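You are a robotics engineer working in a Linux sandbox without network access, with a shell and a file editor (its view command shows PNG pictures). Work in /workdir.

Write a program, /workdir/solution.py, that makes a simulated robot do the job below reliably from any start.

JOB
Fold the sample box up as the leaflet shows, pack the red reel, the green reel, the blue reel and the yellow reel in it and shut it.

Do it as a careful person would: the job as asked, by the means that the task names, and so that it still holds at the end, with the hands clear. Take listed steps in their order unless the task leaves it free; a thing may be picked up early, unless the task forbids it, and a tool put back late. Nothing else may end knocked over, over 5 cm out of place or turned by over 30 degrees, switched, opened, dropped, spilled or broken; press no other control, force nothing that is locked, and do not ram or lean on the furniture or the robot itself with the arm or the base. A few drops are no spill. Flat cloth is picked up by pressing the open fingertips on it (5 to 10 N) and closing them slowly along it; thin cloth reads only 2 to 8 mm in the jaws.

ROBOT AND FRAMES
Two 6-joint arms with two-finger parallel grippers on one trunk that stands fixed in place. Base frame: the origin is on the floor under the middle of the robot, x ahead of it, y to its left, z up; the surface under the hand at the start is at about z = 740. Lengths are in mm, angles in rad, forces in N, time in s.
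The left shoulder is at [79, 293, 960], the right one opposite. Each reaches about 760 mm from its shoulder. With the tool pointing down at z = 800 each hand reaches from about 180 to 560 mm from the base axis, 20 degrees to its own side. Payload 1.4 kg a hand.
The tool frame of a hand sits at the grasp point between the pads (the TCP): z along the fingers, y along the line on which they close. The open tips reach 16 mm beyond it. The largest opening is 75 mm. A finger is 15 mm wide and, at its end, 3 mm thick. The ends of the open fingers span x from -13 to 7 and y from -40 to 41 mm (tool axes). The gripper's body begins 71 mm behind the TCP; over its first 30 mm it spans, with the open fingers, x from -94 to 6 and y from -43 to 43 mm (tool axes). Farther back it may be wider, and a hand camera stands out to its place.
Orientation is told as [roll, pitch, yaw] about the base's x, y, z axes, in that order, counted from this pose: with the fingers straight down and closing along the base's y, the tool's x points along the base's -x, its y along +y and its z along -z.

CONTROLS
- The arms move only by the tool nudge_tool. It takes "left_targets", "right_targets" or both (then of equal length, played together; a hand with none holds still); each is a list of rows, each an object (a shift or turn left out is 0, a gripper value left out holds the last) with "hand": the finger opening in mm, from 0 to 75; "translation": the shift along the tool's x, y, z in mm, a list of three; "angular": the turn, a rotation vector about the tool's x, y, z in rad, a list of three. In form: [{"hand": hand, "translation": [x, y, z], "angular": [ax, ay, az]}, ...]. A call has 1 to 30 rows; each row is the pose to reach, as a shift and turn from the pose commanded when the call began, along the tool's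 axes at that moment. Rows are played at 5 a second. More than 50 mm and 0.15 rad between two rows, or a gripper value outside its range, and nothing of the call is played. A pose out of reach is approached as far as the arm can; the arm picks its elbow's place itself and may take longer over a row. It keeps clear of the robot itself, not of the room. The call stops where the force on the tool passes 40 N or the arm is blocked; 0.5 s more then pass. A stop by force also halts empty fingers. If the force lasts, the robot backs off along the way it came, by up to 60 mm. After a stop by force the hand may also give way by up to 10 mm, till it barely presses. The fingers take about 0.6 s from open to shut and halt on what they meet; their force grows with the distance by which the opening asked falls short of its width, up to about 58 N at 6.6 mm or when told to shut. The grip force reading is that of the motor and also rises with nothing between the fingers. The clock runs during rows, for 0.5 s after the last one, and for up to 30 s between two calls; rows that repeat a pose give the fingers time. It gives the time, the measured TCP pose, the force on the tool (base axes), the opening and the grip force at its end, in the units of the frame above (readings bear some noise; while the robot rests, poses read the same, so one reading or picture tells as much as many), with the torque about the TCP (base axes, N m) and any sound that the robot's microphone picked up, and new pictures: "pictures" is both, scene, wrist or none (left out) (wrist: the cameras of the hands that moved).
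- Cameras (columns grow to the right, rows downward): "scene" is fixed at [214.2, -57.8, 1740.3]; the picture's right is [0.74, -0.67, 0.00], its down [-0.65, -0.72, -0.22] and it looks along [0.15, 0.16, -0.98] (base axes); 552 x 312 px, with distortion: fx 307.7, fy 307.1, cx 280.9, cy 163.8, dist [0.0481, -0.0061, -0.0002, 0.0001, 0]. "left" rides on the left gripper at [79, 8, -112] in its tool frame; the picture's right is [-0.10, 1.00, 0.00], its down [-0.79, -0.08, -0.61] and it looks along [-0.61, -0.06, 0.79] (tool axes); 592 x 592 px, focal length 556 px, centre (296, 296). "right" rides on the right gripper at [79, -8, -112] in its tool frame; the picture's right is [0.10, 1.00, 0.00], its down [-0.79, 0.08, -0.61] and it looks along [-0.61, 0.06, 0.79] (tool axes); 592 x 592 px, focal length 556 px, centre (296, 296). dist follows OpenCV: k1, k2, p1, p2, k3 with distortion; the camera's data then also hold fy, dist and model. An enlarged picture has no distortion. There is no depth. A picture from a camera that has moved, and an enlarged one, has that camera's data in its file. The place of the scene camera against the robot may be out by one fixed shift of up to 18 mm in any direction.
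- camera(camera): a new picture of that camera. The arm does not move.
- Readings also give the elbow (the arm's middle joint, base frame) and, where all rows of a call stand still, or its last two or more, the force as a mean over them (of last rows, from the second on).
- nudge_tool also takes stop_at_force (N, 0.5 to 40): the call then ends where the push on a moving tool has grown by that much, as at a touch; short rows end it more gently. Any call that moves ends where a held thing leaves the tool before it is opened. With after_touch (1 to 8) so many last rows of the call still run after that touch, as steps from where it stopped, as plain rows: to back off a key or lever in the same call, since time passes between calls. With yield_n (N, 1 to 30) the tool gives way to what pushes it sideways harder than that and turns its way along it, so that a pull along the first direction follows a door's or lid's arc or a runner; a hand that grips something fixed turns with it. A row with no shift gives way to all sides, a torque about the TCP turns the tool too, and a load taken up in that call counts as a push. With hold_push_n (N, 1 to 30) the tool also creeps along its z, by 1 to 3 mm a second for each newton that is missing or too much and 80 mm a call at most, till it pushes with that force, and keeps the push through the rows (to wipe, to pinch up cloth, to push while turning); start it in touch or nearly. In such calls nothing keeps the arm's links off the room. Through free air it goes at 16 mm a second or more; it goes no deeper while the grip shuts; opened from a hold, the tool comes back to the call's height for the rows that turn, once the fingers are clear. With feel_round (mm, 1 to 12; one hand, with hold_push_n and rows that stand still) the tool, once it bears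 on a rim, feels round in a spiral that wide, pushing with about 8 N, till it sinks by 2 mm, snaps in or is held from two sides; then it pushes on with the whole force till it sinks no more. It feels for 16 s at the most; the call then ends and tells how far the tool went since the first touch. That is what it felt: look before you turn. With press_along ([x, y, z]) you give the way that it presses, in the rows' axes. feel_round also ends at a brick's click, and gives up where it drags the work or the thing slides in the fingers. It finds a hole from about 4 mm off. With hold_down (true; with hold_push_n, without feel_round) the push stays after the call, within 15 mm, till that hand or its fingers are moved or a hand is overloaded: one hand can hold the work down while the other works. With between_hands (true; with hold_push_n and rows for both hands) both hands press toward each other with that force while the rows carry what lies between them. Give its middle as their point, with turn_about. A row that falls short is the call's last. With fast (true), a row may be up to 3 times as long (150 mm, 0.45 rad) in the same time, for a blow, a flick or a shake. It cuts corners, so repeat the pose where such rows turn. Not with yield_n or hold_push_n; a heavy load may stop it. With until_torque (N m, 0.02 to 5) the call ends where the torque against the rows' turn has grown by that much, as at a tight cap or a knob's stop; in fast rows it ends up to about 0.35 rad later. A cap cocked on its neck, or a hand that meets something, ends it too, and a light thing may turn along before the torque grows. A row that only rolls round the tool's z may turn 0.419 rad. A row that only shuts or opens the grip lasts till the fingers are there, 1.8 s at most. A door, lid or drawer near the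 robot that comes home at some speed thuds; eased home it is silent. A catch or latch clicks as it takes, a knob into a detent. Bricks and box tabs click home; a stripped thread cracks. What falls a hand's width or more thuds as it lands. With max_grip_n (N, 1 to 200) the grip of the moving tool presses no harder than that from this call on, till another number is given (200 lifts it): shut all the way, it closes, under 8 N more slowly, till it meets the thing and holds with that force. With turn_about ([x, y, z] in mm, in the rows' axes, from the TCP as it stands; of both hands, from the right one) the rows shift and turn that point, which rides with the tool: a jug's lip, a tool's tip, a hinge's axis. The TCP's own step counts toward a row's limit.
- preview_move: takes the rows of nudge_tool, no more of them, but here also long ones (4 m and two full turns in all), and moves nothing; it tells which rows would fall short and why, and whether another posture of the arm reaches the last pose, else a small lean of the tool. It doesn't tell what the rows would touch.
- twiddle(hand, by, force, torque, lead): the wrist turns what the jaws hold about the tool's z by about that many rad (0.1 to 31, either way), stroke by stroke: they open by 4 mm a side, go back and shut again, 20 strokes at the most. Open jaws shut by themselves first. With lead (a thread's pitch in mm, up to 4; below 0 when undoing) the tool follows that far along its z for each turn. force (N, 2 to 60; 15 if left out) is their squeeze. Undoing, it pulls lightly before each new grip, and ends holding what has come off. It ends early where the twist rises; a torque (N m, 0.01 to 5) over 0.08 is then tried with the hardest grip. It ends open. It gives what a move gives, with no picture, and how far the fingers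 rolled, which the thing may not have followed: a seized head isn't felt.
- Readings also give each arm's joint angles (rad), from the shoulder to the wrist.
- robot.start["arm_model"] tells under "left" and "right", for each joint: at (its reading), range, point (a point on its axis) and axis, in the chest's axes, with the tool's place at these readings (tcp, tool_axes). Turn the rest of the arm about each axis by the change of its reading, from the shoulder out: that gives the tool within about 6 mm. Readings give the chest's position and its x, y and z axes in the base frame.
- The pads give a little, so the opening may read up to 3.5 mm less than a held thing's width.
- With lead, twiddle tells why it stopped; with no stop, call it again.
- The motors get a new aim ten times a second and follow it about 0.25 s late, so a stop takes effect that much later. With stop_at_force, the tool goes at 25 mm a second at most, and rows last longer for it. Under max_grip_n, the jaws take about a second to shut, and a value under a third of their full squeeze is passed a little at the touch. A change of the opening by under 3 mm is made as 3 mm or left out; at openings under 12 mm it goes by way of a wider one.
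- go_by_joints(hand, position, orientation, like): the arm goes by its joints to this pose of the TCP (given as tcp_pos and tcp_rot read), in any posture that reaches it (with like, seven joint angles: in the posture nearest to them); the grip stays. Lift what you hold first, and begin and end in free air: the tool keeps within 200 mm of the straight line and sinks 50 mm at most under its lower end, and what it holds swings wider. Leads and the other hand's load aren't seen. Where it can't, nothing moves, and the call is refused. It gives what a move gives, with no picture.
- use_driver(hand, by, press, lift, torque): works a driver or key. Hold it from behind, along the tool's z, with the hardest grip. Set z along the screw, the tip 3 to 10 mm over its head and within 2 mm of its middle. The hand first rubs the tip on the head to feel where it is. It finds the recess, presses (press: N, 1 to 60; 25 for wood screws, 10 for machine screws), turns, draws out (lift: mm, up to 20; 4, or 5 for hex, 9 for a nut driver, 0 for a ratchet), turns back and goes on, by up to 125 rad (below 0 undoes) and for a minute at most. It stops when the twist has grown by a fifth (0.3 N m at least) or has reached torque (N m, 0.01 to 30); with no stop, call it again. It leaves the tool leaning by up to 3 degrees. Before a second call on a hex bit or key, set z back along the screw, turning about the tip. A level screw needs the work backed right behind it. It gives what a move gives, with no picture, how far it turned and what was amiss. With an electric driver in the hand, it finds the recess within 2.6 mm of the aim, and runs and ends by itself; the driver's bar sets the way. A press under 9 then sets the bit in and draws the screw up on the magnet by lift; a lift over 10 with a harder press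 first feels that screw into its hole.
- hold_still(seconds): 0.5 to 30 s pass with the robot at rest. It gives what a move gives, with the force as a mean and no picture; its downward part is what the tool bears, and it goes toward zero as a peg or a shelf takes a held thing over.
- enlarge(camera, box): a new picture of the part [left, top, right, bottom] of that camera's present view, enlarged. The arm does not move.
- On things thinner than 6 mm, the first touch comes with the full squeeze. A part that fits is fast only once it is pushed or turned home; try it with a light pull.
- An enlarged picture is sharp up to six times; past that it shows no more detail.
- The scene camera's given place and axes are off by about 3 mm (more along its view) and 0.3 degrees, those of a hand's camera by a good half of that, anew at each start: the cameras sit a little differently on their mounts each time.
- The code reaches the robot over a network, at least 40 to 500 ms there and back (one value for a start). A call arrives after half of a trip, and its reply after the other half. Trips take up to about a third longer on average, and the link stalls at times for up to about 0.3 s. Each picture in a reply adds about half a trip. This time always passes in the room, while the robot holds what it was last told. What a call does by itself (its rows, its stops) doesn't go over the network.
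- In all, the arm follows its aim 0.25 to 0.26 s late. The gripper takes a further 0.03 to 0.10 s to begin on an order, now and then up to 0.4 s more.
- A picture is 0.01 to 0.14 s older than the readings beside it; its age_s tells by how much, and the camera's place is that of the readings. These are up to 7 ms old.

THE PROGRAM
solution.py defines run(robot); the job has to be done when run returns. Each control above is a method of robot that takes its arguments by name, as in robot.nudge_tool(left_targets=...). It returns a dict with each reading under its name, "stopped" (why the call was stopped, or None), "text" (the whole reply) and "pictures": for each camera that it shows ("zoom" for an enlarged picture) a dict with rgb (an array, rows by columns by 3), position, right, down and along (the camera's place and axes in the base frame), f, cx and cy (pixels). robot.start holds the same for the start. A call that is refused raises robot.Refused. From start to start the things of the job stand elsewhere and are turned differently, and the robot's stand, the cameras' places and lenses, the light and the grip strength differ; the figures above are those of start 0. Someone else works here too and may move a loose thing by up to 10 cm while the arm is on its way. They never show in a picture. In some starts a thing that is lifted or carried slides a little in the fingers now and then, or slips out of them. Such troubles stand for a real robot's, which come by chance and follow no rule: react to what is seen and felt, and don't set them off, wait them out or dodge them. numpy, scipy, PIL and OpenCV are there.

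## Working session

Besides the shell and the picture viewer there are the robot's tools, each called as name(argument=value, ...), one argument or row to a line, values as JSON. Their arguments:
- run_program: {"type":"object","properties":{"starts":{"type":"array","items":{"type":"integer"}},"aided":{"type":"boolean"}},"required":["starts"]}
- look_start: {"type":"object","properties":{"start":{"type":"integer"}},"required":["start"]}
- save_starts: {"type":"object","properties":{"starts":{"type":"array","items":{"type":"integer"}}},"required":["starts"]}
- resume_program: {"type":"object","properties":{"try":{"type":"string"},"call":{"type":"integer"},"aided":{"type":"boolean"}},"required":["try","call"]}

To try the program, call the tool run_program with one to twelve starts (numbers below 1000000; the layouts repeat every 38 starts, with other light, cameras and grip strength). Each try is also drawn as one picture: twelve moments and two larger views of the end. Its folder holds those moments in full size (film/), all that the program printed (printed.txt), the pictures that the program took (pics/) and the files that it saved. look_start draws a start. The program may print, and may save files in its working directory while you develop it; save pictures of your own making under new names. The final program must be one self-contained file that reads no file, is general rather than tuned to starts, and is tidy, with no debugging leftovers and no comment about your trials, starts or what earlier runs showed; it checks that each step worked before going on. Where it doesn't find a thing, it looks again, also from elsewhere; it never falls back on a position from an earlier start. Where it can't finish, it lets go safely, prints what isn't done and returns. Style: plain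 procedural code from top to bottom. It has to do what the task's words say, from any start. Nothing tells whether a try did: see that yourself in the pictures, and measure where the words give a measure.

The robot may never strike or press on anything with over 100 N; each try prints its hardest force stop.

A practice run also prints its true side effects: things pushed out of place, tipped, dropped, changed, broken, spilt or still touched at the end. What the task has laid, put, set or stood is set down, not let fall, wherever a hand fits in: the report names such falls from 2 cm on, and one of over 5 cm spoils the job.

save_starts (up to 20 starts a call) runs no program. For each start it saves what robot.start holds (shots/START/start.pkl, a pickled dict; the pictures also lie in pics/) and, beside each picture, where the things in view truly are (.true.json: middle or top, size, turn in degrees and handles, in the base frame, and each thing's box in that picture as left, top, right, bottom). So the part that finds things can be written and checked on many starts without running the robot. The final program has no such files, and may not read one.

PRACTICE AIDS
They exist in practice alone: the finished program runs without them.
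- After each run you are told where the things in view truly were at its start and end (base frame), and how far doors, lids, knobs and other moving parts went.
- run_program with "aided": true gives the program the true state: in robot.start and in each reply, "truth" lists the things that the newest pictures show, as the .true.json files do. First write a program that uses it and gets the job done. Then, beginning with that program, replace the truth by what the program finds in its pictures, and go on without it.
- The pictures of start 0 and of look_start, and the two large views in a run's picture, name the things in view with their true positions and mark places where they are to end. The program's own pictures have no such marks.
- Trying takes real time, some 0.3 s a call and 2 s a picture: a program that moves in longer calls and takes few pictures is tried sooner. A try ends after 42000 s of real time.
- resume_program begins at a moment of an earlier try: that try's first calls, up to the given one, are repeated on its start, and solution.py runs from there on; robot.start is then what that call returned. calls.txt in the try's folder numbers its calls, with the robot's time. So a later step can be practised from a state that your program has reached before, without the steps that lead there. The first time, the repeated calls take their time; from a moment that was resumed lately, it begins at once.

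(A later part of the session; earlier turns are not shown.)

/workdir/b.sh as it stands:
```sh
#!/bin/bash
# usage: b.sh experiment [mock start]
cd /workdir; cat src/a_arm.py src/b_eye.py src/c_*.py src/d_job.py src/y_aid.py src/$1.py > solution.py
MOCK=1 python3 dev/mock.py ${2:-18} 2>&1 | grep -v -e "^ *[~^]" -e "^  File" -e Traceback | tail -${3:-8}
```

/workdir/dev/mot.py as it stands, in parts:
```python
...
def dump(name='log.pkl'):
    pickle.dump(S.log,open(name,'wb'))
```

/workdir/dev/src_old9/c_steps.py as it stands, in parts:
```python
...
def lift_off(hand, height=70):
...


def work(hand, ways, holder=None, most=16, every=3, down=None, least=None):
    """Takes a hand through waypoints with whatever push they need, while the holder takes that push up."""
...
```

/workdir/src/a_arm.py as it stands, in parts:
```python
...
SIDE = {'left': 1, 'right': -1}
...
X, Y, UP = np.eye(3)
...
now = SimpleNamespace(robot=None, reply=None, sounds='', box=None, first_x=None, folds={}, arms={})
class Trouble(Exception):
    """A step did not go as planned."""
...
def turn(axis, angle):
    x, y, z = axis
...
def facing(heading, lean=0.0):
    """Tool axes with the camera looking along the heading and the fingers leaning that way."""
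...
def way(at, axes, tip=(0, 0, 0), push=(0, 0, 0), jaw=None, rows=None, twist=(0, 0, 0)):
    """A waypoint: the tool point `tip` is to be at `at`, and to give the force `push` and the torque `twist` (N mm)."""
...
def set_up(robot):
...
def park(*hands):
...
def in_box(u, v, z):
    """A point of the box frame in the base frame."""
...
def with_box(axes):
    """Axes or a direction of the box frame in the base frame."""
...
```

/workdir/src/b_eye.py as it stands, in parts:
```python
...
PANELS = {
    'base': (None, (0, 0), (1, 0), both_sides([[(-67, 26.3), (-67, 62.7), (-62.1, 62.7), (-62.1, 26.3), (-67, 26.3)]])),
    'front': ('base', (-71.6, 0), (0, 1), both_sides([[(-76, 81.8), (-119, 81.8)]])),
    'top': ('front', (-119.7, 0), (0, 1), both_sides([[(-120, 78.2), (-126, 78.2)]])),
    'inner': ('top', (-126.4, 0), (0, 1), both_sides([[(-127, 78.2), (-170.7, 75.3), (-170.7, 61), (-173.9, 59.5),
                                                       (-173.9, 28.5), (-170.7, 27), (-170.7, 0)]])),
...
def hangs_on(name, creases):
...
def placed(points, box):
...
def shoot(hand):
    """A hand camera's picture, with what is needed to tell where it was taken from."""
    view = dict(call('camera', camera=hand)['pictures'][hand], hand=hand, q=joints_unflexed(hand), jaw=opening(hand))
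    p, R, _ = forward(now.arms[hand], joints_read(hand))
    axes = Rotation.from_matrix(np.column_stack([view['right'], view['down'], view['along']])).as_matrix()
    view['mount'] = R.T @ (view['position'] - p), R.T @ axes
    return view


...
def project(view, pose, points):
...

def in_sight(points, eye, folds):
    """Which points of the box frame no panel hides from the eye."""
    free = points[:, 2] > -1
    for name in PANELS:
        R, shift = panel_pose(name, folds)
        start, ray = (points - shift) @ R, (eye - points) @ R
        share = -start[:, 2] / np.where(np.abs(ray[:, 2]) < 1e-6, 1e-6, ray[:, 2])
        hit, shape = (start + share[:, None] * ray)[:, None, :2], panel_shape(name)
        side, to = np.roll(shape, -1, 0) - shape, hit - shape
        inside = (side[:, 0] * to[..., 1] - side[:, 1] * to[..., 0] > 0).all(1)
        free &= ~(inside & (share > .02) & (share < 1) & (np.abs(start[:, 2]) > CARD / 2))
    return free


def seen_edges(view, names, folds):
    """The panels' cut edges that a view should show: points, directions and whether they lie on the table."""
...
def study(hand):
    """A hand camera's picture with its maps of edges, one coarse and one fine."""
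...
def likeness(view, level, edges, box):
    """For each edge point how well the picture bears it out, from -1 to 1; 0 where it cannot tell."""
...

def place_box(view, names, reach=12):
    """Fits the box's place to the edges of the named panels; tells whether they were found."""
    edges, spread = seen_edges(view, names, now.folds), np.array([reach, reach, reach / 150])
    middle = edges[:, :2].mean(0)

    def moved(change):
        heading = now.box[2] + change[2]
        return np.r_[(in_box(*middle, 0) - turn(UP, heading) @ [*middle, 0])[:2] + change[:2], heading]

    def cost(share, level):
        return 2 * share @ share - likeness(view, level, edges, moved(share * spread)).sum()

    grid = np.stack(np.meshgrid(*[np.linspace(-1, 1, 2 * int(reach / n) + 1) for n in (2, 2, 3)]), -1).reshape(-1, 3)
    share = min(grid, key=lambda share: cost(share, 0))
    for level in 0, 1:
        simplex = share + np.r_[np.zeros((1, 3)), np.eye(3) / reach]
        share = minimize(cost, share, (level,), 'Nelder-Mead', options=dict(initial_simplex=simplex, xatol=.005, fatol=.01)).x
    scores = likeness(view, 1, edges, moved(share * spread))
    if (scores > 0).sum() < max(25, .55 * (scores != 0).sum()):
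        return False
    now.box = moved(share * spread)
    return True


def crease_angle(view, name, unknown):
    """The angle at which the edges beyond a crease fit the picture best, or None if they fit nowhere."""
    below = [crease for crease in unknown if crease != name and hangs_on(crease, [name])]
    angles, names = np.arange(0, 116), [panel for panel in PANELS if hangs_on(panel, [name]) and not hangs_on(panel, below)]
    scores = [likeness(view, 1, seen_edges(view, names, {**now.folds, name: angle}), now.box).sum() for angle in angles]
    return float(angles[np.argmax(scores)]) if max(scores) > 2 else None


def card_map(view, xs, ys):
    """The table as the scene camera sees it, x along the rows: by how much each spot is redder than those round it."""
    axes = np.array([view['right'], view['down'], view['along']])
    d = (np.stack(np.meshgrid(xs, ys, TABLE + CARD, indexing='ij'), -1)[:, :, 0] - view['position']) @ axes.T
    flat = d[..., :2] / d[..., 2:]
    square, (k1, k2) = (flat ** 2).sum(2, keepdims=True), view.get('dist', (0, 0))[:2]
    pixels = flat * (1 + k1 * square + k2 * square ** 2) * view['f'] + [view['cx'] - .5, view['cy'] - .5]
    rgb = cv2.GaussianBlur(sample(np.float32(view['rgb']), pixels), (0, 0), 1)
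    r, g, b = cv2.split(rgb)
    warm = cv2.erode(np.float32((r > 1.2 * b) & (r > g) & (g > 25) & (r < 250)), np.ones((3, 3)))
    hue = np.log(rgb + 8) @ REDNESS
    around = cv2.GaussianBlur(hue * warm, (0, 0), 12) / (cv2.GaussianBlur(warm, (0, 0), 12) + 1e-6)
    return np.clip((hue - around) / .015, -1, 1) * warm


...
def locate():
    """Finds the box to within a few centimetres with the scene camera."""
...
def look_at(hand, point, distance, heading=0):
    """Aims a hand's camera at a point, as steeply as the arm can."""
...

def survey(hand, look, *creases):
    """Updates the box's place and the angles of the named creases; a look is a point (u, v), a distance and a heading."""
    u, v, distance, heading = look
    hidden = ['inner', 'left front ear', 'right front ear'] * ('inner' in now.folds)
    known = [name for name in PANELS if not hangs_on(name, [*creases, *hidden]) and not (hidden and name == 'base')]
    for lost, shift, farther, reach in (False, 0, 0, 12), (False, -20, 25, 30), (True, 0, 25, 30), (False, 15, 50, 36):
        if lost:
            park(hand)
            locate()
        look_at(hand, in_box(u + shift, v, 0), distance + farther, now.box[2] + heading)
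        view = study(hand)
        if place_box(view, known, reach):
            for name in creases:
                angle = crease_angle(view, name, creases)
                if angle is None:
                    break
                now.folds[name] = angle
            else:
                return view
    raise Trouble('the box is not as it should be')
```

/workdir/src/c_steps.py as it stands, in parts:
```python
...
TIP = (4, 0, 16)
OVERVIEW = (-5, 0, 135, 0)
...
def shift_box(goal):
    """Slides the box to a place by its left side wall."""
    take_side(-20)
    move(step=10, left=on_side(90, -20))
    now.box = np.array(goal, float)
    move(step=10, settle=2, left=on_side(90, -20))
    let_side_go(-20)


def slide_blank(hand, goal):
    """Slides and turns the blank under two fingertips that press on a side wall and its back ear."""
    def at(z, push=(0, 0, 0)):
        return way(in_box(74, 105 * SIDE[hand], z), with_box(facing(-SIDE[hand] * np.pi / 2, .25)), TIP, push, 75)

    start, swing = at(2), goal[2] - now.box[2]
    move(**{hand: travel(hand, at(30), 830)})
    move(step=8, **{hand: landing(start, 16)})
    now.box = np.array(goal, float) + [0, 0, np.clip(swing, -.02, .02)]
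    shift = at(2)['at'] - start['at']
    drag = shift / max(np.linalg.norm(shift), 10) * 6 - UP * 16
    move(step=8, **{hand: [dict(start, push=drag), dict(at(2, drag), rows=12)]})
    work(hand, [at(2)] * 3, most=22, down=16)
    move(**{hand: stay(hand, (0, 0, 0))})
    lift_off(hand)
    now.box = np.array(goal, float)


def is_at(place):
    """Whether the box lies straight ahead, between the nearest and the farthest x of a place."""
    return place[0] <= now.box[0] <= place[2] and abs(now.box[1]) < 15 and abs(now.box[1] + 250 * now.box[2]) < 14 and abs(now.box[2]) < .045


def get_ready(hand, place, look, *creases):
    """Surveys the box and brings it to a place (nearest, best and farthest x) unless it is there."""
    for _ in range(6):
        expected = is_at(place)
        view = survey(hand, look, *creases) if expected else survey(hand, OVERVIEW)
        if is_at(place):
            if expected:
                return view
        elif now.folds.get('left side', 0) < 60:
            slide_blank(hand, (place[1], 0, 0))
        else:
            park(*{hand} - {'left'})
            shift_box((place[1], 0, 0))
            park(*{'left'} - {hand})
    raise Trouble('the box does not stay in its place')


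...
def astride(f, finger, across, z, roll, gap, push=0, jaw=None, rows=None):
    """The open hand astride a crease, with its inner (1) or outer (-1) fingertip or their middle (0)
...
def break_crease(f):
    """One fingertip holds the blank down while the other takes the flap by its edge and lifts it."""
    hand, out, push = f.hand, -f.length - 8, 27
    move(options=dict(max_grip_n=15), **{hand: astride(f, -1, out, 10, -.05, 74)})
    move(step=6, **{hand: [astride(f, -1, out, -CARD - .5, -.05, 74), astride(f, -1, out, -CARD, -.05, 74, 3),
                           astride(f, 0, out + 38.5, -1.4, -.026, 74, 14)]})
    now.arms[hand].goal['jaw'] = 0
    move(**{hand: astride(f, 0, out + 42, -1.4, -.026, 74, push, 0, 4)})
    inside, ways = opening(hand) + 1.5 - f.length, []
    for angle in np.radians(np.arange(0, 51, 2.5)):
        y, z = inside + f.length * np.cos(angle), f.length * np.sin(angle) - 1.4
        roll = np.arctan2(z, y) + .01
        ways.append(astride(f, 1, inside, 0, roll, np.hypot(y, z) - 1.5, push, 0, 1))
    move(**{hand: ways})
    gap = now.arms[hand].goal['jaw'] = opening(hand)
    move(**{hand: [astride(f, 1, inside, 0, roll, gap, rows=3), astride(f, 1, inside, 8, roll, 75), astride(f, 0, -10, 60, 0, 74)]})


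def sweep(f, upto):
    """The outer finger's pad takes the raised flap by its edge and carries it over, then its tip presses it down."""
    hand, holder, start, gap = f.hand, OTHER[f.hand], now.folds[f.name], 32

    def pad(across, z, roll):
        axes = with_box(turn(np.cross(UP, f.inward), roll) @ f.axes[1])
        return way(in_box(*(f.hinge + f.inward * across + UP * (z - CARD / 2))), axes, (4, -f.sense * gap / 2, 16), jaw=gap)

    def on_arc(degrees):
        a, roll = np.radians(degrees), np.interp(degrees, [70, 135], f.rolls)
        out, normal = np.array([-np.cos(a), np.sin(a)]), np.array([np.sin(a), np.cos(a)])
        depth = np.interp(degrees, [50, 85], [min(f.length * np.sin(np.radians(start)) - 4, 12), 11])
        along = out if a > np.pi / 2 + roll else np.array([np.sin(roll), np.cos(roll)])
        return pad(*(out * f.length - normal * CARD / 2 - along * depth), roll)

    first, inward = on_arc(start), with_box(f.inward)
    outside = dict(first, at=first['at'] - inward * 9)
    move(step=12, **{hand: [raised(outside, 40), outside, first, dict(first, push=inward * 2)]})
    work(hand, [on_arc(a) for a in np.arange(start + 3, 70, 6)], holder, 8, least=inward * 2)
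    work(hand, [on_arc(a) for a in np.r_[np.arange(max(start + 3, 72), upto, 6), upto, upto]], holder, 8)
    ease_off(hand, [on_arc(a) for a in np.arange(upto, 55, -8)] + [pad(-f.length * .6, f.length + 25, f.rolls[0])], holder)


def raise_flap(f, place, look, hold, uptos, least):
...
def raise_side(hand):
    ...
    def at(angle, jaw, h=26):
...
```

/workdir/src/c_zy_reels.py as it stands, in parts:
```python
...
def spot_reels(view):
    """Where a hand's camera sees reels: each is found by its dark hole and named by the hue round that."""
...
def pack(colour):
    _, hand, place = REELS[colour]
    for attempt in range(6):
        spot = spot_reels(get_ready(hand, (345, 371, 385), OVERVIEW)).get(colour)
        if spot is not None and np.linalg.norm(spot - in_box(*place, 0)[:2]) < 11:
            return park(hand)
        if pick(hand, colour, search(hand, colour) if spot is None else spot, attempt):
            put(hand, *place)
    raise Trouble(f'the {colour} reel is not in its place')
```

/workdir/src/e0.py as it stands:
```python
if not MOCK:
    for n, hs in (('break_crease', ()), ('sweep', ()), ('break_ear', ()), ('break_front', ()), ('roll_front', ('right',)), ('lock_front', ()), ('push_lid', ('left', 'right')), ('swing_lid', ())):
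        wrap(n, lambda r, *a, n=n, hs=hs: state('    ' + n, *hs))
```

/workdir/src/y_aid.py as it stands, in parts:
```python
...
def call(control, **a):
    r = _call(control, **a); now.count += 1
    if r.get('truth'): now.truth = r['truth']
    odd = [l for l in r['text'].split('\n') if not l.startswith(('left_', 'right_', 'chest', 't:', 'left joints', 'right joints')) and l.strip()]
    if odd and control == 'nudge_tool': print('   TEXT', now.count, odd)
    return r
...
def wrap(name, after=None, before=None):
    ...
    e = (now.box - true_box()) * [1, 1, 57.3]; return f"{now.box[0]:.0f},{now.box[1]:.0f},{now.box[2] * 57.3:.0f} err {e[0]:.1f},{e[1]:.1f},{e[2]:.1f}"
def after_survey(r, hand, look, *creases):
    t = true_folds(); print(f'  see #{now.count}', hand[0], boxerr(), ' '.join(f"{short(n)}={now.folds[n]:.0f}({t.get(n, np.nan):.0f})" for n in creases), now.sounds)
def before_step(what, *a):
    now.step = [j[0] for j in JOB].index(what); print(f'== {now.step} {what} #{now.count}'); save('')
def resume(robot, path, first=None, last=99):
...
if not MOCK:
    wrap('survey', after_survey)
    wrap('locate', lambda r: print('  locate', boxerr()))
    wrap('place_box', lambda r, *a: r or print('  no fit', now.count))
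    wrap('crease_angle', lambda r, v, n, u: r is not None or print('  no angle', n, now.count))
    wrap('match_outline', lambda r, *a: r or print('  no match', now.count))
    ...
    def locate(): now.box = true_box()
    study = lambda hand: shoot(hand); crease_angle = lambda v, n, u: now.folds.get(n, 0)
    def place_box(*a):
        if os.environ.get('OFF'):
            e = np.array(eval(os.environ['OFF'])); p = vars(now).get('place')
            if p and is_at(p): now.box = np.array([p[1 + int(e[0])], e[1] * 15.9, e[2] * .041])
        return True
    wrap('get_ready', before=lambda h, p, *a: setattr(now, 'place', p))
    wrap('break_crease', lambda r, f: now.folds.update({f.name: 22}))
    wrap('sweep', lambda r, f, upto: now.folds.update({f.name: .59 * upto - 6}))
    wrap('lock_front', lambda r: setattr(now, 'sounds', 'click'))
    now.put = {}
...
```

resume_program(
  try="100_start3",
  call=50,
  aided=true,
)

```text
start 3: the program ran to its end; ended at 204 s after 54 calls; force stops 0; side effects: none; picture: runs/101_start3/film.png
truly, at the start (base frame, mm): sample box middle [421.0, 24.0, 741.0], turned -106.0 degrees; reel middle [497.0, 382.0, 754.0], turned -3.0 degrees; sample box inside top [423.0, 24.0, 743.0], turned -106.0 degrees; reel middle [502.0, 472.0, 754.0], turned -3.0 degrees; reel middle [479.0, -225.0, 754.0], turned -111.0 degrees; reel middle [563.0, -257.0, 754.0], turned -111.0 degrees; sample box right front ear middle [298.0, -50.0, 741.0], turned to -0.0 degrees (shut 90.0, open 0.0); sample box right side middle [392.0, -77.0, 741.0], turned to -0.0 degrees (shut 90.0, open 0.0); sample box left front ear middle [357.0, 153.0, 741.0], turned to -0.0 degrees (shut 90.0, open 0.0); sample box front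 wall middle [329.0, 51.0, 741.0], turned to -0.0 degrees (shut 90.0, open 0.0); sample box right back ear middle [483.0, -104.0, 741.0], turned to 0.0 degrees (shut 90.0, open 0.0); sample box wall top middle [303.0, 59.0, 741.0], turned to -0.0 degrees (shut 90.0, open 0.0); sample box inner wall middle [277.0, 66.0, 741.0], turned to 0.0 degrees (shut 90.0, open 0.0); sample box left side middle [451.0, 126.0, 741.0], turned to -0.0 degrees (shut 90.0, open 0.0); sample box back wall middle [513.0, -3.0, 741.0], turned to -0.0 degrees (shut 90.0, open 0.0); second sample tray middle [521.0, -241.0, 746.0], turned -111.0 degrees
truly, at the end (base frame, mm): sample box middle [366.0, -11.0, 742.0], turned -99.0 degrees; reel middle [497.0, 382.0, 754.0], turned -3.0 degrees; sample box inside top [368.0, -12.0, 743.0], turned -99.0 degrees; reel middle [502.0, 472.0, 754.0], turned -3.0 degrees; reel middle [474.0, -244.0, 754.0], turned -105.0 degrees; reel middle [561.0, -267.0, 754.0], turned -105.0 degrees; sample box front wall middle [272.0, 4.0, 742.0], turned to 0.0 degrees (shut 90.0, open 0.0); sample box wall top middle [245.0, 9.0, 742.0], turned to 0.0 degrees (shut 90.0, open 0.0); sample box inner wall middle [218.0, 13.0, 742.0], turned to -0.0 degrees (shut 90.0, open 0.0); sample box left front ear middle [287.0, 109.0, 742.0], turned to 0.0 degrees (shut 90.0, open 0.0); sample box left side middle [383.0, 93.0, 742.0], turned to 0.0 degrees (shut 90.0, open 0.0); sample box right front ear middle [253.0, -100.0, 742.0], turned to 0.0 degrees (shut 90.0, open 0.0); sample box right side middle [349.0, -116.0, 741.0], turned to -0.0 degrees (shut 90.0, open 0.0); sample box back wall middle [461.0, -27.0, 742.0], turned to -0.0 degrees (shut 90.0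, open 0.0); sample box left back ear middle [477.0, 77.0, 742.0], turned to 0.0 degrees (shut 90.0, open 0.0); sample box right back ear middle [443.0, -131.0, 742.0], turned to 0.0 degrees (shut 90.0, open 0.0)
truly, parts that move: sample box right front ear turns from 90 (shut) to 0 (open) degrees: -0 at the start, -0 to -0 on the way, 0 at the end; sample box right side turns from 90 (shut) to 0 (open) degrees: -0 at the start, -0 to -0 on the way, -0 at the end; sample box left front ear turns from 90 (shut) to 0 (open) degrees: -0 at the start, -0 to -0 on the way, 0 at the end; sample box front wall turns from 90 (shut) to 0 (open) degrees: -0 at the start, -0 to -0 on the way, 0 at the end; sample box right back ear turns from 90 (shut) to 0 (open) degrees: 0 at the start, 0 to 0 on the way, 0 at the end; sample box wall top turns from 90 (shut) to 0 (open) degrees: -0 at the start, -0 to -0 on the way, 0 at the end; sample box inner wall turns from 90 (shut) to 0 (open) degrees: 0 at the start, 0 to 0 on the way, -0 at the end; sample box left side turns from 90 (shut) to 0 (open) degrees: -0 at the start, -0 to -0 on the way, 0 at the end
[-0.1, -0.2, 0.01] #54 r e[-2,-1,-4] F[-5,-1,18] o74.9 g0 | 421,24,742 y-16 t0  
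   rot [-0.8  0.1 -0.8] T[0.01, -0.19, -0.15] #56 r e[-1,-4,-4] F[8,2,11] o75.0 g0 | 372,2,742 y-5 t0  
   rot [-0.7 -0.1 -0.7] T[0.02, -0.08, -0.14] #58 r e[-2,-4,-5] F[8,2,13] o75.0 g0 | 371,2,742 y-5 t0  
   rot [-0.8  0.1 -0.4] T[0.11, -0.36, -0.07] #60 r e[-3,-3,-4] F[6,2,12] o75.0 g0 | 370,1,742 y-5 t0  
   rot [-0.8  0.2 -0.5] T[0.09, -0.33, -0.1] #62 r e[-3,-4,-4] F[6,0,13] o75.0 g0 | 370,1,742 y-5 t0  
   rot [-0.9 -0.1 -0.2] T[-0.06, -0.01, -0.05] #64 r e[-1,-3,0] F[4,2,-1] o75.0 g0 | 370,1,742 y-4 t0  
   rot [-0.9 -0.1  0.1] T[-0.03, -0.07, -0.05] #66 r e[-1,-1,0] F[-4,-1,-2] o75.0 g0 | 370,1,742 y-4 t0  
  see #68 r 363,6,-5 err -7.0,5.0,-0.6  
   rot [-0.   0.2  0. ] T[-0.04, 0.02, 0.03] #70 r e[-1,-1,-1] F[0,0,1] o75.0 g0 | 370,1,742 y-4 t0  
   rot [0.1 0.2 0.2] T[-0.1, -0.08, -0.07] #72 r e[-2,-1,-4] F[2,2,17] o74.9 g0 | 370,1,742 y-4 t0  
   rot [-2.4  1.1 -1.8] T[-0.02, -0.45, -0.28] #74 r e[-6,-10,-4] F[-7,-8,17] o74.5 g0 | 370,2,742 y-3 t0  
   rot [-1.5  0.4 -1.1] T[-0.22, -0.06, -0.25] #76 r e[-2,-6,-4] F[-4,-6,14] o74.6 g0 | 372,5,742 y-3 t0  
   rot [-1.5  0.3 -1. ] T[-0.16, -0.2, -0.23] #78 r e[-2,-6,-4] F[-6,-8,15] o74.8 g0 | 372,5,742 y-3 t0  
   rot [-1.6  0.3 -1. ] T[-0.2, -0.25, -0.19] #80 r e[-2,-7,-4] F[-5,-7,15] o74.8 g0 | 372,5,742 y-3 t0  
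   rot [ 0.2 -0.3  0.1] T[-0.09, 0.19, 0.01] #82 r e[0,2,0] F[7,4,1] o75.0 g0 | 372,5,742 y-3 t0  
   rot [-0.2  0.4 -0. ] T[-0.01, -0.04, -0.07] #84 r e[-1,-1,1] F[0,1,-2] o75.0 g0 | 372,5,742 y-3 t0  
  see #86 r 344,11,-3 err -28.5,6.1,-0.2  
   rot [-0.2  0.2  0.1] T[0.05, -0.03, -0.06] #88 r e[-5,-1,-4] F[-5,-3,2] o75.0 g0 | 372,5,742 y-3 t0  
   rot [0.1 0.2 0.2] T[-0.11, -0.38, -0.04] #90 r e[-3,0,-3] F[1,1,18] o74.8 g0 | 372,5,742 y-3 t0  
   rot [-0.6  0.4  1.8] T[0.02, 0.02, 0.2] #92 r e[-5,-3,-5] F[6,6,13] o74.9 g0 | 366,-12,742 y-9 t0  
   rot [-0.7  0.4  1.5] T[0.09, -0.07, 0.25] #94 r e[-5,-3,-5] F[5,6,12] o74.9 g0 | 366,-12,742 y-9 t0  
   rot [-0.6  0.4  1.5] T[0.01, -0.12, 0.14] #96 r e[-4,-3,-5] F[4,7,12] o74.9 g0 | 366,-12,742 y-9 t0  
   rot [-0.6  0.4  1.5] T[-0.06, -0.14, 0.21] #98 r e[-4,-3,-5] F[5,7,13] o74.9 g0 | 366,-12,742 y-9 t0  
   rot [-0.3 -0.5  0.1] T[0.04, 0.11, 0.08] #100 r e[-1,-1,1] F[4,1,-1] o75.0 g0 | 366,-11,742 y-9 t0  
   rot [-0.5  0.   0. ] T[-0.02, 0.0, 0.02] #102 r e[-1,-2,0] F[0,0,-2] o75.0 g0 | 366,-11,742 y-9 t0  
  see #104 r 360,-7,-10 err -6.3,3.9,-0.8
```

```bash
cd /workdir && cat > dev/refit.py <<'E'
import sys, pickle, glob, re, time
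exec(open('/workdir/src/a_arm.py').read()+open('/workdir/src/b_eye.py').read())
np.set_printoptions(precision=2, suppress=True, linewidth=190)
NAMES = {'inner wall': 'inner', 'wall top': 'top', 'front wall': 'front', 'back wall': 'back', 'left lid wing': 'left wing', 'right lid wing': 'right wing', 'lid flap': 'tuck'}
def load(run,n):
    global shoot
    v=pickle.load(open(f'/workdir/runs/{run}/view{n}.pkl','rb')); now.arms,now.box,now.folds=v['arms'],v['box'],v['folds']
    shoot=lambda hand:v['view']; now.truth=v['truth']
    return study(v['view']['hand'])
def true_box():
    for t in now.truth:
        if t['name'] == 'sample box': return np.array([t['centre'][0], t['centre'][1], np.radians((t['yaw'] + 180) % 180 - 90)])
def true_folds():
    out = {}
    for t in now.truth:
        if 'now' in t and t['name'].startswith('sample box '):
            n = t['name'][11:]; out['tuck' if 'tuck' in n else NAMES.get(n, n)] = t['now']
    return out
def draw(view,names=None):
    im=np.array(view['rgb']).copy(); e=seen_edges(view,names or list(PANELS),now.folds); s=likeness(view,1,e,now.box)
    for p,k in zip(project(view,view['pose'],placed(e[:,:3],now.box)),s):
        if abs(p).max()<2000: cv2.circle(im,tuple(int(round(x)) for x in p),2,(0,255,0) if k>0 else (255,0,0) if k<0 else (0,0,255),-1)
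    return im
def show(tiles,n=3,path='/tmp/refit.png'):
    while len(tiles)%n: tiles.append(tiles[0]*0)
    cv2.imwrite(path,np.vstack([np.hstack(tiles[i:i+n]) for i in range(0,len(tiles),n)])[...,::-1])
if __name__=='__main__':
    tiles=[]
    for n in sys.argv[2:]:
        for reach in 12,30:
            view=load(sys.argv[1],n); t=time.time(); ok=place_box(view,list(PANELS),reach); e=seen_edges(view,list(PANELS),now.folds); s=likeness(view,1,e,now.box)
            print(n,reach,ok,now.box*[1,1,57.3],true_box()*[1,1,57.3],(s>0).sum(),(s!=0).sum(),s.sum().round(1),round(time.time()-t,1)); tiles.append(draw(view))
    show(tiles,2)
E
python3 dev/refit.py 101_start3 86
```

```text
86 12 True [343.55  11.12  -3.16] [372.   5.  -3.] 97 133 27.3 0.4
86 30 True [365.87  10.06  -2.83] [372.   5.  -3.] 193 193 90.8 4.2
```

View /tmp/refit.png

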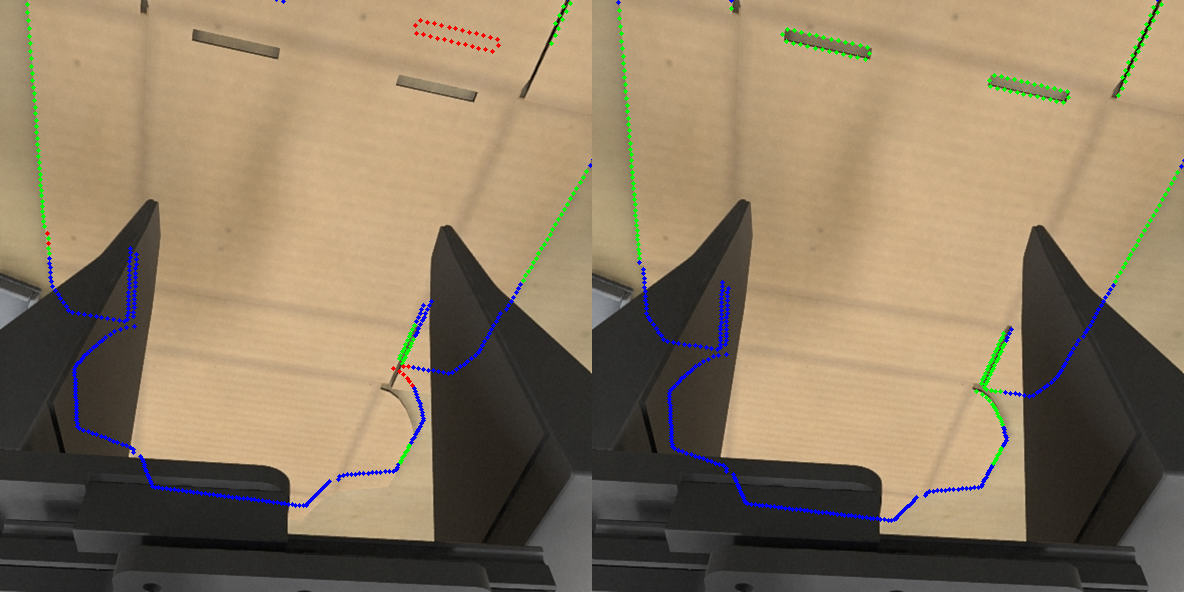

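```bash
cd /workdir && python3 - <<'E'
s=open('src/b_eye.py').read()
s=s.replace('''def place_box(view, names, reach=12):''','''def place_box(view, names, reach=27):''')
s=s.replace("np.linspace(-1, 1, 2 * int(reach / n) + 1) for n in (2, 2, 3)]","np.linspace(-1, 1, 2 * int(reach / n) + 1) for n in (2.2, 2.2, 3.3)]")
s=s.replace('''    if (scores > 0).sum() < max(25, .55 * (scores != 0).sum()):
        return False
''','''    for telling in np.abs(edges[:, 3]) < .8, np.abs(edges[:, 4]) < .8:
        if (scores[telling] > 0).sum() < max(10, .55 * (scores[telling] != 0).sum()):
            return False
''')
s=s.replace('''    for lost, shift, farther, reach in (False, 0, 0, 12), (False, -20, 25, 30), (True, 0, 25, 30), (False, 15, 50, 36):''','''    for lost, shift, farther in (False, 0, 0), (False, -20, 25), (True, 0, 25), (False, 15, 50):''')
s=s.replace("if place_box(view, known, reach):","if place_box(view, known):")
open('src/b_eye.py','w').write(s)
s=open('src/c_steps.py').read()
s=s.replace("np.clip(swing, -.02, .02)]","np.clip(swing / 2, -.06, .06)]")
s=s.replace('''    """Whether the box lies straight ahead, between the nearest and the farthest x of a place."""
    return place[0] <= now.box[0] <= place[2] and abs(now.box[1]) < 15 and abs(now.box[1] + 250 * now.box[2]) < 14 and abs(now.box[2]) < .045
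''','''    """Whether the box lies straight ahead, between the nearest and the farthest x of a place."""
    x, y, heading = now.box
    if now.folds.get('left side', 0) < 60:
        return place[0] <= x <= place[2] and abs(y) < 18 and abs(heading) < .1
    return place[0] <= x <= place[2] and abs(y) < 15 and abs(y + 250 * heading) < 14 and abs(heading) < .045
''')
s=s.replace('''    now.box = np.array(goal, float) + [0, 0, np.clip(swing / 2, -.06, .06)]
    shift = at(2)['at'] - start['at']
''','''    now.box = np.array(goal, float)
    end = dict(at(2), axes=turn(UP, np.clip(swing / 2, -.07, .07)) @ at(2)['axes'])      # the fingertips slip as they turn
    shift = end['at'] - start['at']
''')
s=s.replace("dict(at(2, drag), rows=12)]","dict(end, push=drag, rows=12)]").replace("work(hand, [at(2)] * 3, most=22, down=16)","work(hand, [end] * 2, most=22, down=16)")
s=s.replace('''    lift_off(hand)
    now.box = np.array(goal, float)
''','''    lift_off(hand)
''')
s=s.replace('''    def at(z, push=(0, 0, 0)):
        return way(in_box(74, 105 * SIDE[hand], z), with_box(facing(-SIDE[hand] * np.pi / 2, .25)), TIP, push, 75)''','''    def at(z):
        return way(in_box(74, 105 * SIDE[hand], z), with_box(facing(-SIDE[hand] * np.pi / 2, .25)), TIP, jaw=75)''')
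open('src/c_steps.py','w').write(s)
E
sed -n '/^def slide_blank/,/^def get_ready/p' src/c_steps.py
cat > src/e1.py <<'E'
def run(robot):
    set_up(robot)
    for x in 325, 378:
      for y in -18, 18:
        for h in -.1, .1:
            now.folds = {}; b = np.array([x, y, h]); now.box = b.copy(); print(b)
            globals()['place_box'] = lambda *a: True
            is_at_ = globals()['is_at']; globals()['is_at'] = lambda p: True
            raise_side('left'); shift_box((350, 0, 0)); park('left'); globals()['is_at'] = is_at_
E
GAP=12 ./b.sh e1 7 40
```

```text
def slide_blank(hand, goal):
    """Slides and turns the blank under two fingertips that press on a side wall and its back ear."""
    def at(z):
        return way(in_box(74, 105 * SIDE[hand], z), with_box(facing(-SIDE[hand] * np.pi / 2, .25)), TIP, jaw=75)

    start, swing = at(2), goal[2] - now.box[2]
    move(**{hand: travel(hand, at(30), 830)})
    move(step=8, **{hand: landing(start, 16)})
    now.box = np.array(goal, float)
    end = dict(at(2), axes=turn(UP, np.clip(swing / 2, -.07, .07)) @ at(2)['axes'])      # the fingertips slip as they turn
    shift = end['at'] - start['at']
    drag = shift / max(np.linalg.norm(shift), 10) * 6 - UP * 16
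    move(step=8, **{hand: [dict(start, push=drag), dict(end, push=drag, rows=12)]})
    work(hand, [end] * 2, most=22, down=16)
    move(**{hand: stay(hand, (0, 0, 0))})
    lift_off(hand)


def is_at(place):
    """Whether the box lies straight ahead, between the nearest and the farthest x of a place."""
    x, y, heading = now.box
    if now.folds.get('left side', 0) < 60:
        return place[0] <= x <= place[2] and abs(y) < 18 and abs(heading) < .1
    return place[0] <= x <= place[2] and abs(y) < 15 and abs(y + 250 * heading) < 14 and abs(heading) < .045


def get_ready(hand, place, look, *creases):
[325.  -18.   -0.1]
   ARMS 9 3 [[359.0, 61.0, 780.0], [355.0, -172.0, 954.0]] ([(0, 5, 0, -5), (3, -24, 23, -29)], [371.0, -49.0, 989.0])
[325.  -18.    0.1]
[325.   18.   -0.1]
[325.   18.    0.1]
[378.  -18.   -0.1]
[378.  -18.    0.1]
[378.   18.   -0.1]
[378.   18.    0.1]
mock ok 386 calls
```

```bash
cd /workdir && ./b.sh e0 3 2
```

```text
The box is folded, packed and shut.
mock ok 590 calls
```

run_program(
  starts=[3],
  aided=true,
)

```text
start 3: the program ran to its end; ended at 293 s after 113 calls; force stops 0; side effects: none; picture: runs/102_start3/film.png
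truly, at the start (base frame, mm): sample box middle [421.0, 24.0, 741.0], turned -106.0 degrees; reel middle [497.0, 382.0, 754.0], turned -3.0 degrees; sample box inside top [423.0, 24.0, 743.0], turned -106.0 degrees; reel middle [502.0, 472.0, 754.0], turned -3.0 degrees; reel middle [479.0, -225.0, 754.0], turned -111.0 degrees; reel middle [563.0, -257.0, 754.0], turned -111.0 degrees; sample box right front ear middle [298.0, -50.0, 741.0], turned to -0.0 degrees (shut 90.0, open 0.0); sample box right side middle [392.0, -77.0, 741.0], turned to -0.0 degrees (shut 90.0, open 0.0); sample box left front ear middle [357.0, 153.0, 741.0], turned to -0.0 degrees (shut 90.0, open 0.0); sample box front wall middle [329.0, 51.0, 741.0], turned to -0.0 degrees (shut 90.0, open 0.0); sample box right back ear middle [483.0, -104.0, 741.0], turned to 0.0 degrees (shut 90.0, open 0.0); sample box wall top middle [303.0, 59.0, 741.0], turned to -0.0 degrees (shut 90.0, open 0.0); sample box inner wall middle [277.0, 66.0, 741.0], turned to 0.0 degrees (shut 90.0, open 0.0); sample box left side middle [451.0, 126.0, 741.0], turned to -0.0 degrees (shut 90.0, open 0.0); sample box back wall middle [513.0, -3.0, 741.0], turned to -0.0 degrees (shut 90.0, open 0.0); second sample tray middle [521.0, -241.0, 746.0], turned -111.0 degrees
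truly, at the end (base frame, mm): sample box middle [364.0, -2.0, 742.0], turned -93.0 degrees; reel middle [497.0, 382.0, 754.0], turned -3.0 degrees; sample box inside top [366.0, -2.0, 743.0], turned -93.0 degrees; reel middle [502.0, 472.0, 754.0], turned -3.0 degrees; reel middle [477.0, -228.0, 754.0], turned -110.0 degrees; reel middle [562.0, -258.0, 754.0], turned -110.0 degrees; sample box left front ear middle [272.0, 107.0, 750.0], turned to 0.0 degrees (shut 90.0, open 0.0); sample box right front ear middle [262.0, -103.0, 742.0], turned to 0.0 degrees (shut 90.0, open 0.0); sample box right side middle [359.0, -107.0, 742.0], turned to 0.0 degrees (shut 90.0, open 0.0); sample box left side middle [369.0, 102.0, 750.0], turned to 20.5 degrees (shut 90.0, open 0.0); second sample tray middle [520.0, -243.0, 746.0], turned -110.0 degrees; sample box right back ear middle [455.0, -112.0, 742.0], turned to 0.0 degrees (shut 90.0, open 0.0); first sample tray middle [500.0, 427.0, 746.0], turned -3.0 degrees; sample box inner wall middle [214.0, 5.0, 742.0], turned to 0.0 degrees (shut 90.0, open 0.0); sample box wall top middle [241.0, 4.0, 742.0], turned to 0.0 degrees (shut 90.0, open 0.0); sample box left back ear middle [465.0, 97.0, 750.0], turned to 0.0 degrees (shut 90.0, open 0.0)
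truly, parts that move: sample box right front ear turns from 90 (shut) to 0 (open) degrees: -0 at the start, -0 to -0 on the way, 0 at the end; sample box right side turns from 90 (shut) to 0 (open) degrees: -0 at the start, -0 to -0 on the way, 0 at the end; sample box left front ear turns from 90 (shut) to 0 (open) degrees: -0 at the start, -0 to -0 on the way, 0 at the end; sample box front wall turns from 90 (shut) to 0 (open) degrees: -0 at the start, -0 to -0 on the way, 0 at the end; sample box right back ear turns from 90 (shut) to 0 (open) degrees: 0 at the start, 0 to 0 on the way, 0 at the end; sample box wall top turns from 90 (shut) to 0 (open) degrees: -0 at the start, -0 to -0 on the way, 0 at the end; sample box inner wall turns from 90 (shut) to 0 (open) degrees: 0 at the start, 0 to 0 on the way, 0 at the end; sample box left side turns from 90 (shut) to 0 (open) degrees: -0 at the start, -0 to 47.3 on the way, 20.5 at the end
== 0 lay the blank ready #2
  locate 418,35,-17 err -3.5,11.0,-0.5
  cal 7 1.34 414,28,-16 err -7.0,4.2,-0.4
  see #23 r 414,29,-16 err -6.9,4.8,-0.3  
  see #32 r 357,2,-3 err -6.7,4.0,0.2  
  no match 35
  cal 13 0.88 367,-7,-4 err 3.4,-5.1,-1.0
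== 1 fold the left side up #65
  see #67 l 368,-7,-4 err 3.7,-5.0,-0.9 ls=1(0) 
    break_crease #74 | 364,-2,742 y-3 t0 ls=20 
  see #76 l 367,-6,-4 err 3.3,-3.7,-1.0 ls=95(20) 
Trying to fold the left side up: the side wall is not between the fingers.
  see #89 l 367,-8,-4 err 3.4,-5.7,-0.8  
Trying to fold the left side up: the side wall is not between the fingers.
  see #102 l 369,-8,-4 err 4.6,-6.1,-0.8  
Trying to fold the left side up: the side wall is not between the fingers.
Not done: fold the left side up, fold the right side up, fold the left ears in, fold the right ears in, roll the front wall over, fold the tuck up, fold the left wing up, fold the right wing up, crease the back wall, pack the red reel, pack the green reel, pack the blue reel, pack the yellow reel, shut the lid.
```

```bash
cd /workdir && cat > dev/reangle.py <<'E'
exec(open('/workdir/dev/refit.py').read().split("if __name__")[0])
run,n=sys.argv[1:3]; creases=sys.argv[3:]
view=load(run,n)
hidden = ['inner', 'left front ear', 'right front ear'] * ('inner' in now.folds)
known = [name for name in PANELS if not hangs_on(name, [*creases, *hidden]) and not (hidden and name == 'base')]
print(place_box(view,known),now.box*[1,1,57.3],true_box()*[1,1,57.3]); t=true_folds(); tiles=[np.array(view['rgb'])]
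for name in creases:
    below = [c for c in creases if c != name and hangs_on(c, [name])]
    names=[p for p in PANELS if hangs_on(p,[name]) and not hangs_on(p,below)]
    sc=np.array([likeness(view,1,seen_edges(view,names,{**now.folds,name:a}),now.box).sum() for a in range(116)])
    print(name,'true',t.get(name),'best',sc.argmax(),[(a,round(float(sc[a]),1)) for a in range(116) if sc[a]==sc[max(0,a-3):a+4].max() and sc[a]>0])
    now.folds[name]=sc.argmax()
tiles.append(draw(view)); now.folds.update({c:t[c] for c in creases if c in t}); tiles.append(draw(view)); show(tiles)
E
python3 dev/reangle.py 102_start3 76 'left side'
```

```text
True [367.31  -5.67  -3.99] [364.  -2.  -3.]
left side true 20.5 best 95 [(2, 15.5), (24, 16.4), (70, 0.8), (95, 16.9), (115, 1.7)]
```

View /tmp/refit.png

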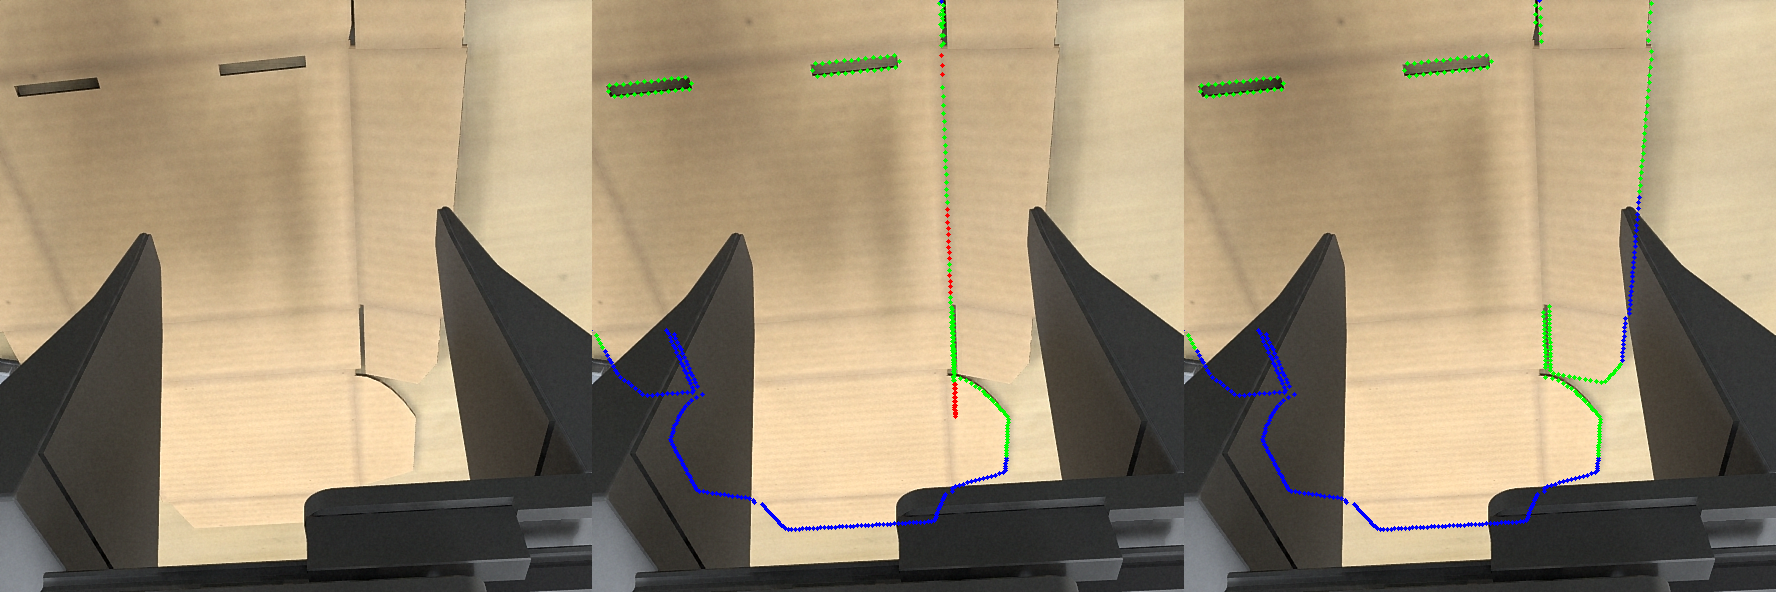

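```bash
cd /workdir && python3 - <<'E'
s=open('src/b_eye.py').read()
a=s.index('def crease_angle'); b=s.index('def card_map')
s=s[:a]+'''def crease_scores(view, name, names):
    """For each angle of a crease, how well a picture bears out the named panels' edges; edges that overlap count once."""
    scores = []
    for angle in ANGLES:
        edges = seen_edges(view, names, {**now.folds, name: angle}) * [1, 1, 1, 1, 1, 1, 0]
        pixels = project(view, view['pose'], placed(edges[:, :3], view['box']))
        crowd = np.exp(-((pixels[:, None] - pixels) ** 2).sum(2) / 18).sum(1)
        scores.append((likeness(view, 1, edges, view['box']) / crowd).sum())
    return scores - np.median(scores)


def read_creases(views, creases):
    """Sets the creases to the angles that fit the pictures best; tells whether all of them were found."""
    for i, name in enumerate(creases):
        names = panels_without([crease for crease in creases[i + 1:] if hangs_on(crease, [name])])
        scores = sum(crease_scores(view, name, names) for view in views)
        best = np.argmax(scores - .03 * np.abs(ANGLES - now.folds.get(name, 0)))
        if scores[best] < 3:
            return False
        now.folds[name] = float(ANGLES[best])
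    return True


'''+s[b:]
s=s.replace('''def in_sight(points, eye, folds):''','''ANGLES = np.arange(0, 116)


def panels_without(creases):
    """The panels that can be seen and do not hang on the named creases."""
    hidden = ['inner', 'left front ear', 'right front ear'] * ('inner' in now.folds)
    return [name for name in PANELS if not hangs_on(name, [*creases, *hidden]) and not (hidden and name == 'base')]


def in_sight(points, eye, folds):''')
s=s.replace('''    now.box = moved(share * spread)
    return True''','''    now.box = view['box'] = moved(share * spread)
    return True''')
a=s.index('def survey')
s=s[:a]+'''def survey(hand, look, *creases):
    """Updates the box's place and the angles of the named creases; a look is a point (u, v), a distance and a heading."""
    u, v, distance, heading = look
    views = []
    for swing, farther in (.45, 0), (-.45, 0), (0, 25), (None, 25), (.3, 50), (-.3, 50):
        if swing is None and not views:
            park(hand)
            locate()
        look_at(hand, in_box(u, v, 0), distance + farther, now.box[2] + heading - SIDE[hand] * (swing or 0))
        view = study(hand)
        if place_box(view, panels_without(creases)):
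            views = [earlier for earlier in views if np.linalg.norm((earlier['box'] - now.box) * [1, 1, 100]) < 6] + [view]
            if len(views) > 1 and read_creases(views, creases):
                now.box = np.mean([view['box'] for view in views], axis=0)
                return views
    raise Trouble('the box is not as it should be')
'''
open('src/b_eye.py','w').write(s)
s=open('src/c_steps.py').read()
s=s.replace('''astride(f, 1, inside, 8, roll, 75), astride(f, 0, -10, 60, 0, 74)]})
''','''astride(f, 1, inside, 8, roll, 75), astride(f, 0, -10, 60, 0, 74)]})
    now.folds[f.name] = 22
''')
s=s.replace('''[pad(-f.length * .6, f.length + 25, f.rolls[0])], holder)
''','''[pad(-f.length * .6, f.length + 25, f.rolls[0])], holder)
    now.folds[f.name] = .59 * upto - 6
''')
s=s.replace("        view = survey(hand, look, *creases) if","        views = survey(hand, look, *creases) if").replace("                return view\n","                return views\n")
open('src/c_steps.py','w').write(s)
s=open('src/c_zy_reels.py').read()
s=s.replace("spot_reels(get_ready(hand, (345, 371, 385), OVERVIEW)).get(colour)","spot_reels(get_ready(hand, (345, 371, 385), OVERVIEW)[0]).get(colour)")
open('src/c_zy_reels.py','w').write(s)
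s=open('src/y_aid.py').read()
s=s.replace('''for n in creases), now.sounds)
''','''for n in creases), len(r), now.sounds)
    pickle.dump(dict(views=[{k: x for k, x in v.items() if k != 'maps'} for v in r], creases=creases, folds=now.before, true=t, box=true_box()), open(f'survey{now.count}.pkl', 'wb'))
    for n in creases:
        if CHEAT and n in t and abs(now.folds[n] - t[n]) > 5: print('  WRONG', n); now.folds[n] = t[n]
CHEAT = False
''')
s=s.replace("    wrap('survey', after_survey)","    wrap('survey', after_survey, lambda *a: setattr(now, 'before', dict(now.folds)))")
s=s.replace("""    wrap('crease_angle', lambda r, v, n, u: r is not None or print('  no angle', n, now.count))""","""    wrap('read_creases', lambda r, v, n: r or print('  no angle', n, now.count))""")
s=s.replace("crease_angle = lambda v, n, u: now.folds.get(n, 0)","read_creases = lambda v, c: [now.folds.setdefault(n, 0) for n in c] or True")
s=s.replace("    def place_box(*a):\n","    def place_box(view, *a):\n").replace("e[2] * .041])\n        return True","e[2] * .041])\n        view['box'] = now.box\n        return True")
s=s.replace("""    wrap('break_crease', lambda r, f: now.folds.update({f.name: 22}))
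    wrap('sweep', lambda r, f, upto: now.folds.update({f.name: .59 * upto - 6}))
""","")
s=s.replace("    if r.get('truth'): now.truth = r['truth']","    if r.get('truth'): now.truth = list({**{t['name']: t for t in now.truth}, **{t['name']: t for t in r['truth']}}.values())")
s=s.replace("def after_survey(r, hand, look, *creases):\n","def after_survey(r, hand, look, *creases):\n")
open('src/y_aid.py','w').write(s)
E
cat >> src/e0.py <<'E'
CHEAT = True
E
cat src/e0.py > src/e1.py; cat >> src/e1.py <<'E'
def run(robot):
    resume(robot, '/workdir/runs/102_start3/ck65.pkl')
E
GAP=12 ./b.sh e0 7 10; ./b.sh e1 3 3; sed -n 60,68p runs/102_start3/calls.txt | cut -c1-100
```

```text
== 9 crease the back wall #467
   room left 529 0.029 [447.   9. 901.] [0.59 1.03 0.56 1.51 1.64 1.  ]
== 10 pack the red reel #530
== 11 pack the green reel #547
== 12 pack the blue reel #564
== 13 pack the yellow reel #581
== 14 shut the lid #598
   room left 616 0.029 [463.  29. 915.] [0.55 1.01 0.55 1.51 1.68 0.93]
The box is folded, packed and shut.
mock ok 680 calls
== 14 shut the lid #604
   room left 622 0.029 [454.  85. 938.] [0.45 0.83 0.78 1.51 1.7  0.77]
mock ok 621 calls
60 173.9 s nudge_tool
61 174.0 s camera
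62 181.3 s nudge_tool
63 185.1 s nudge_tool
64 185.2 s camera
65 191.7 s nudge_tool
66 195.3 s nudge_tool
67 195.4 s camera
68 199.6 s nudge_tool
```

```bash
cd /workdir && sed -i "s/lambda \*a: setattr(now, 'before', dict(now.folds)))/lambda *a: vars(now).update(before=dict(now.folds), truth=[]))/" src/y_aid.py && ./b.sh e1 3 1
```

```text
mock ok 621 calls
```

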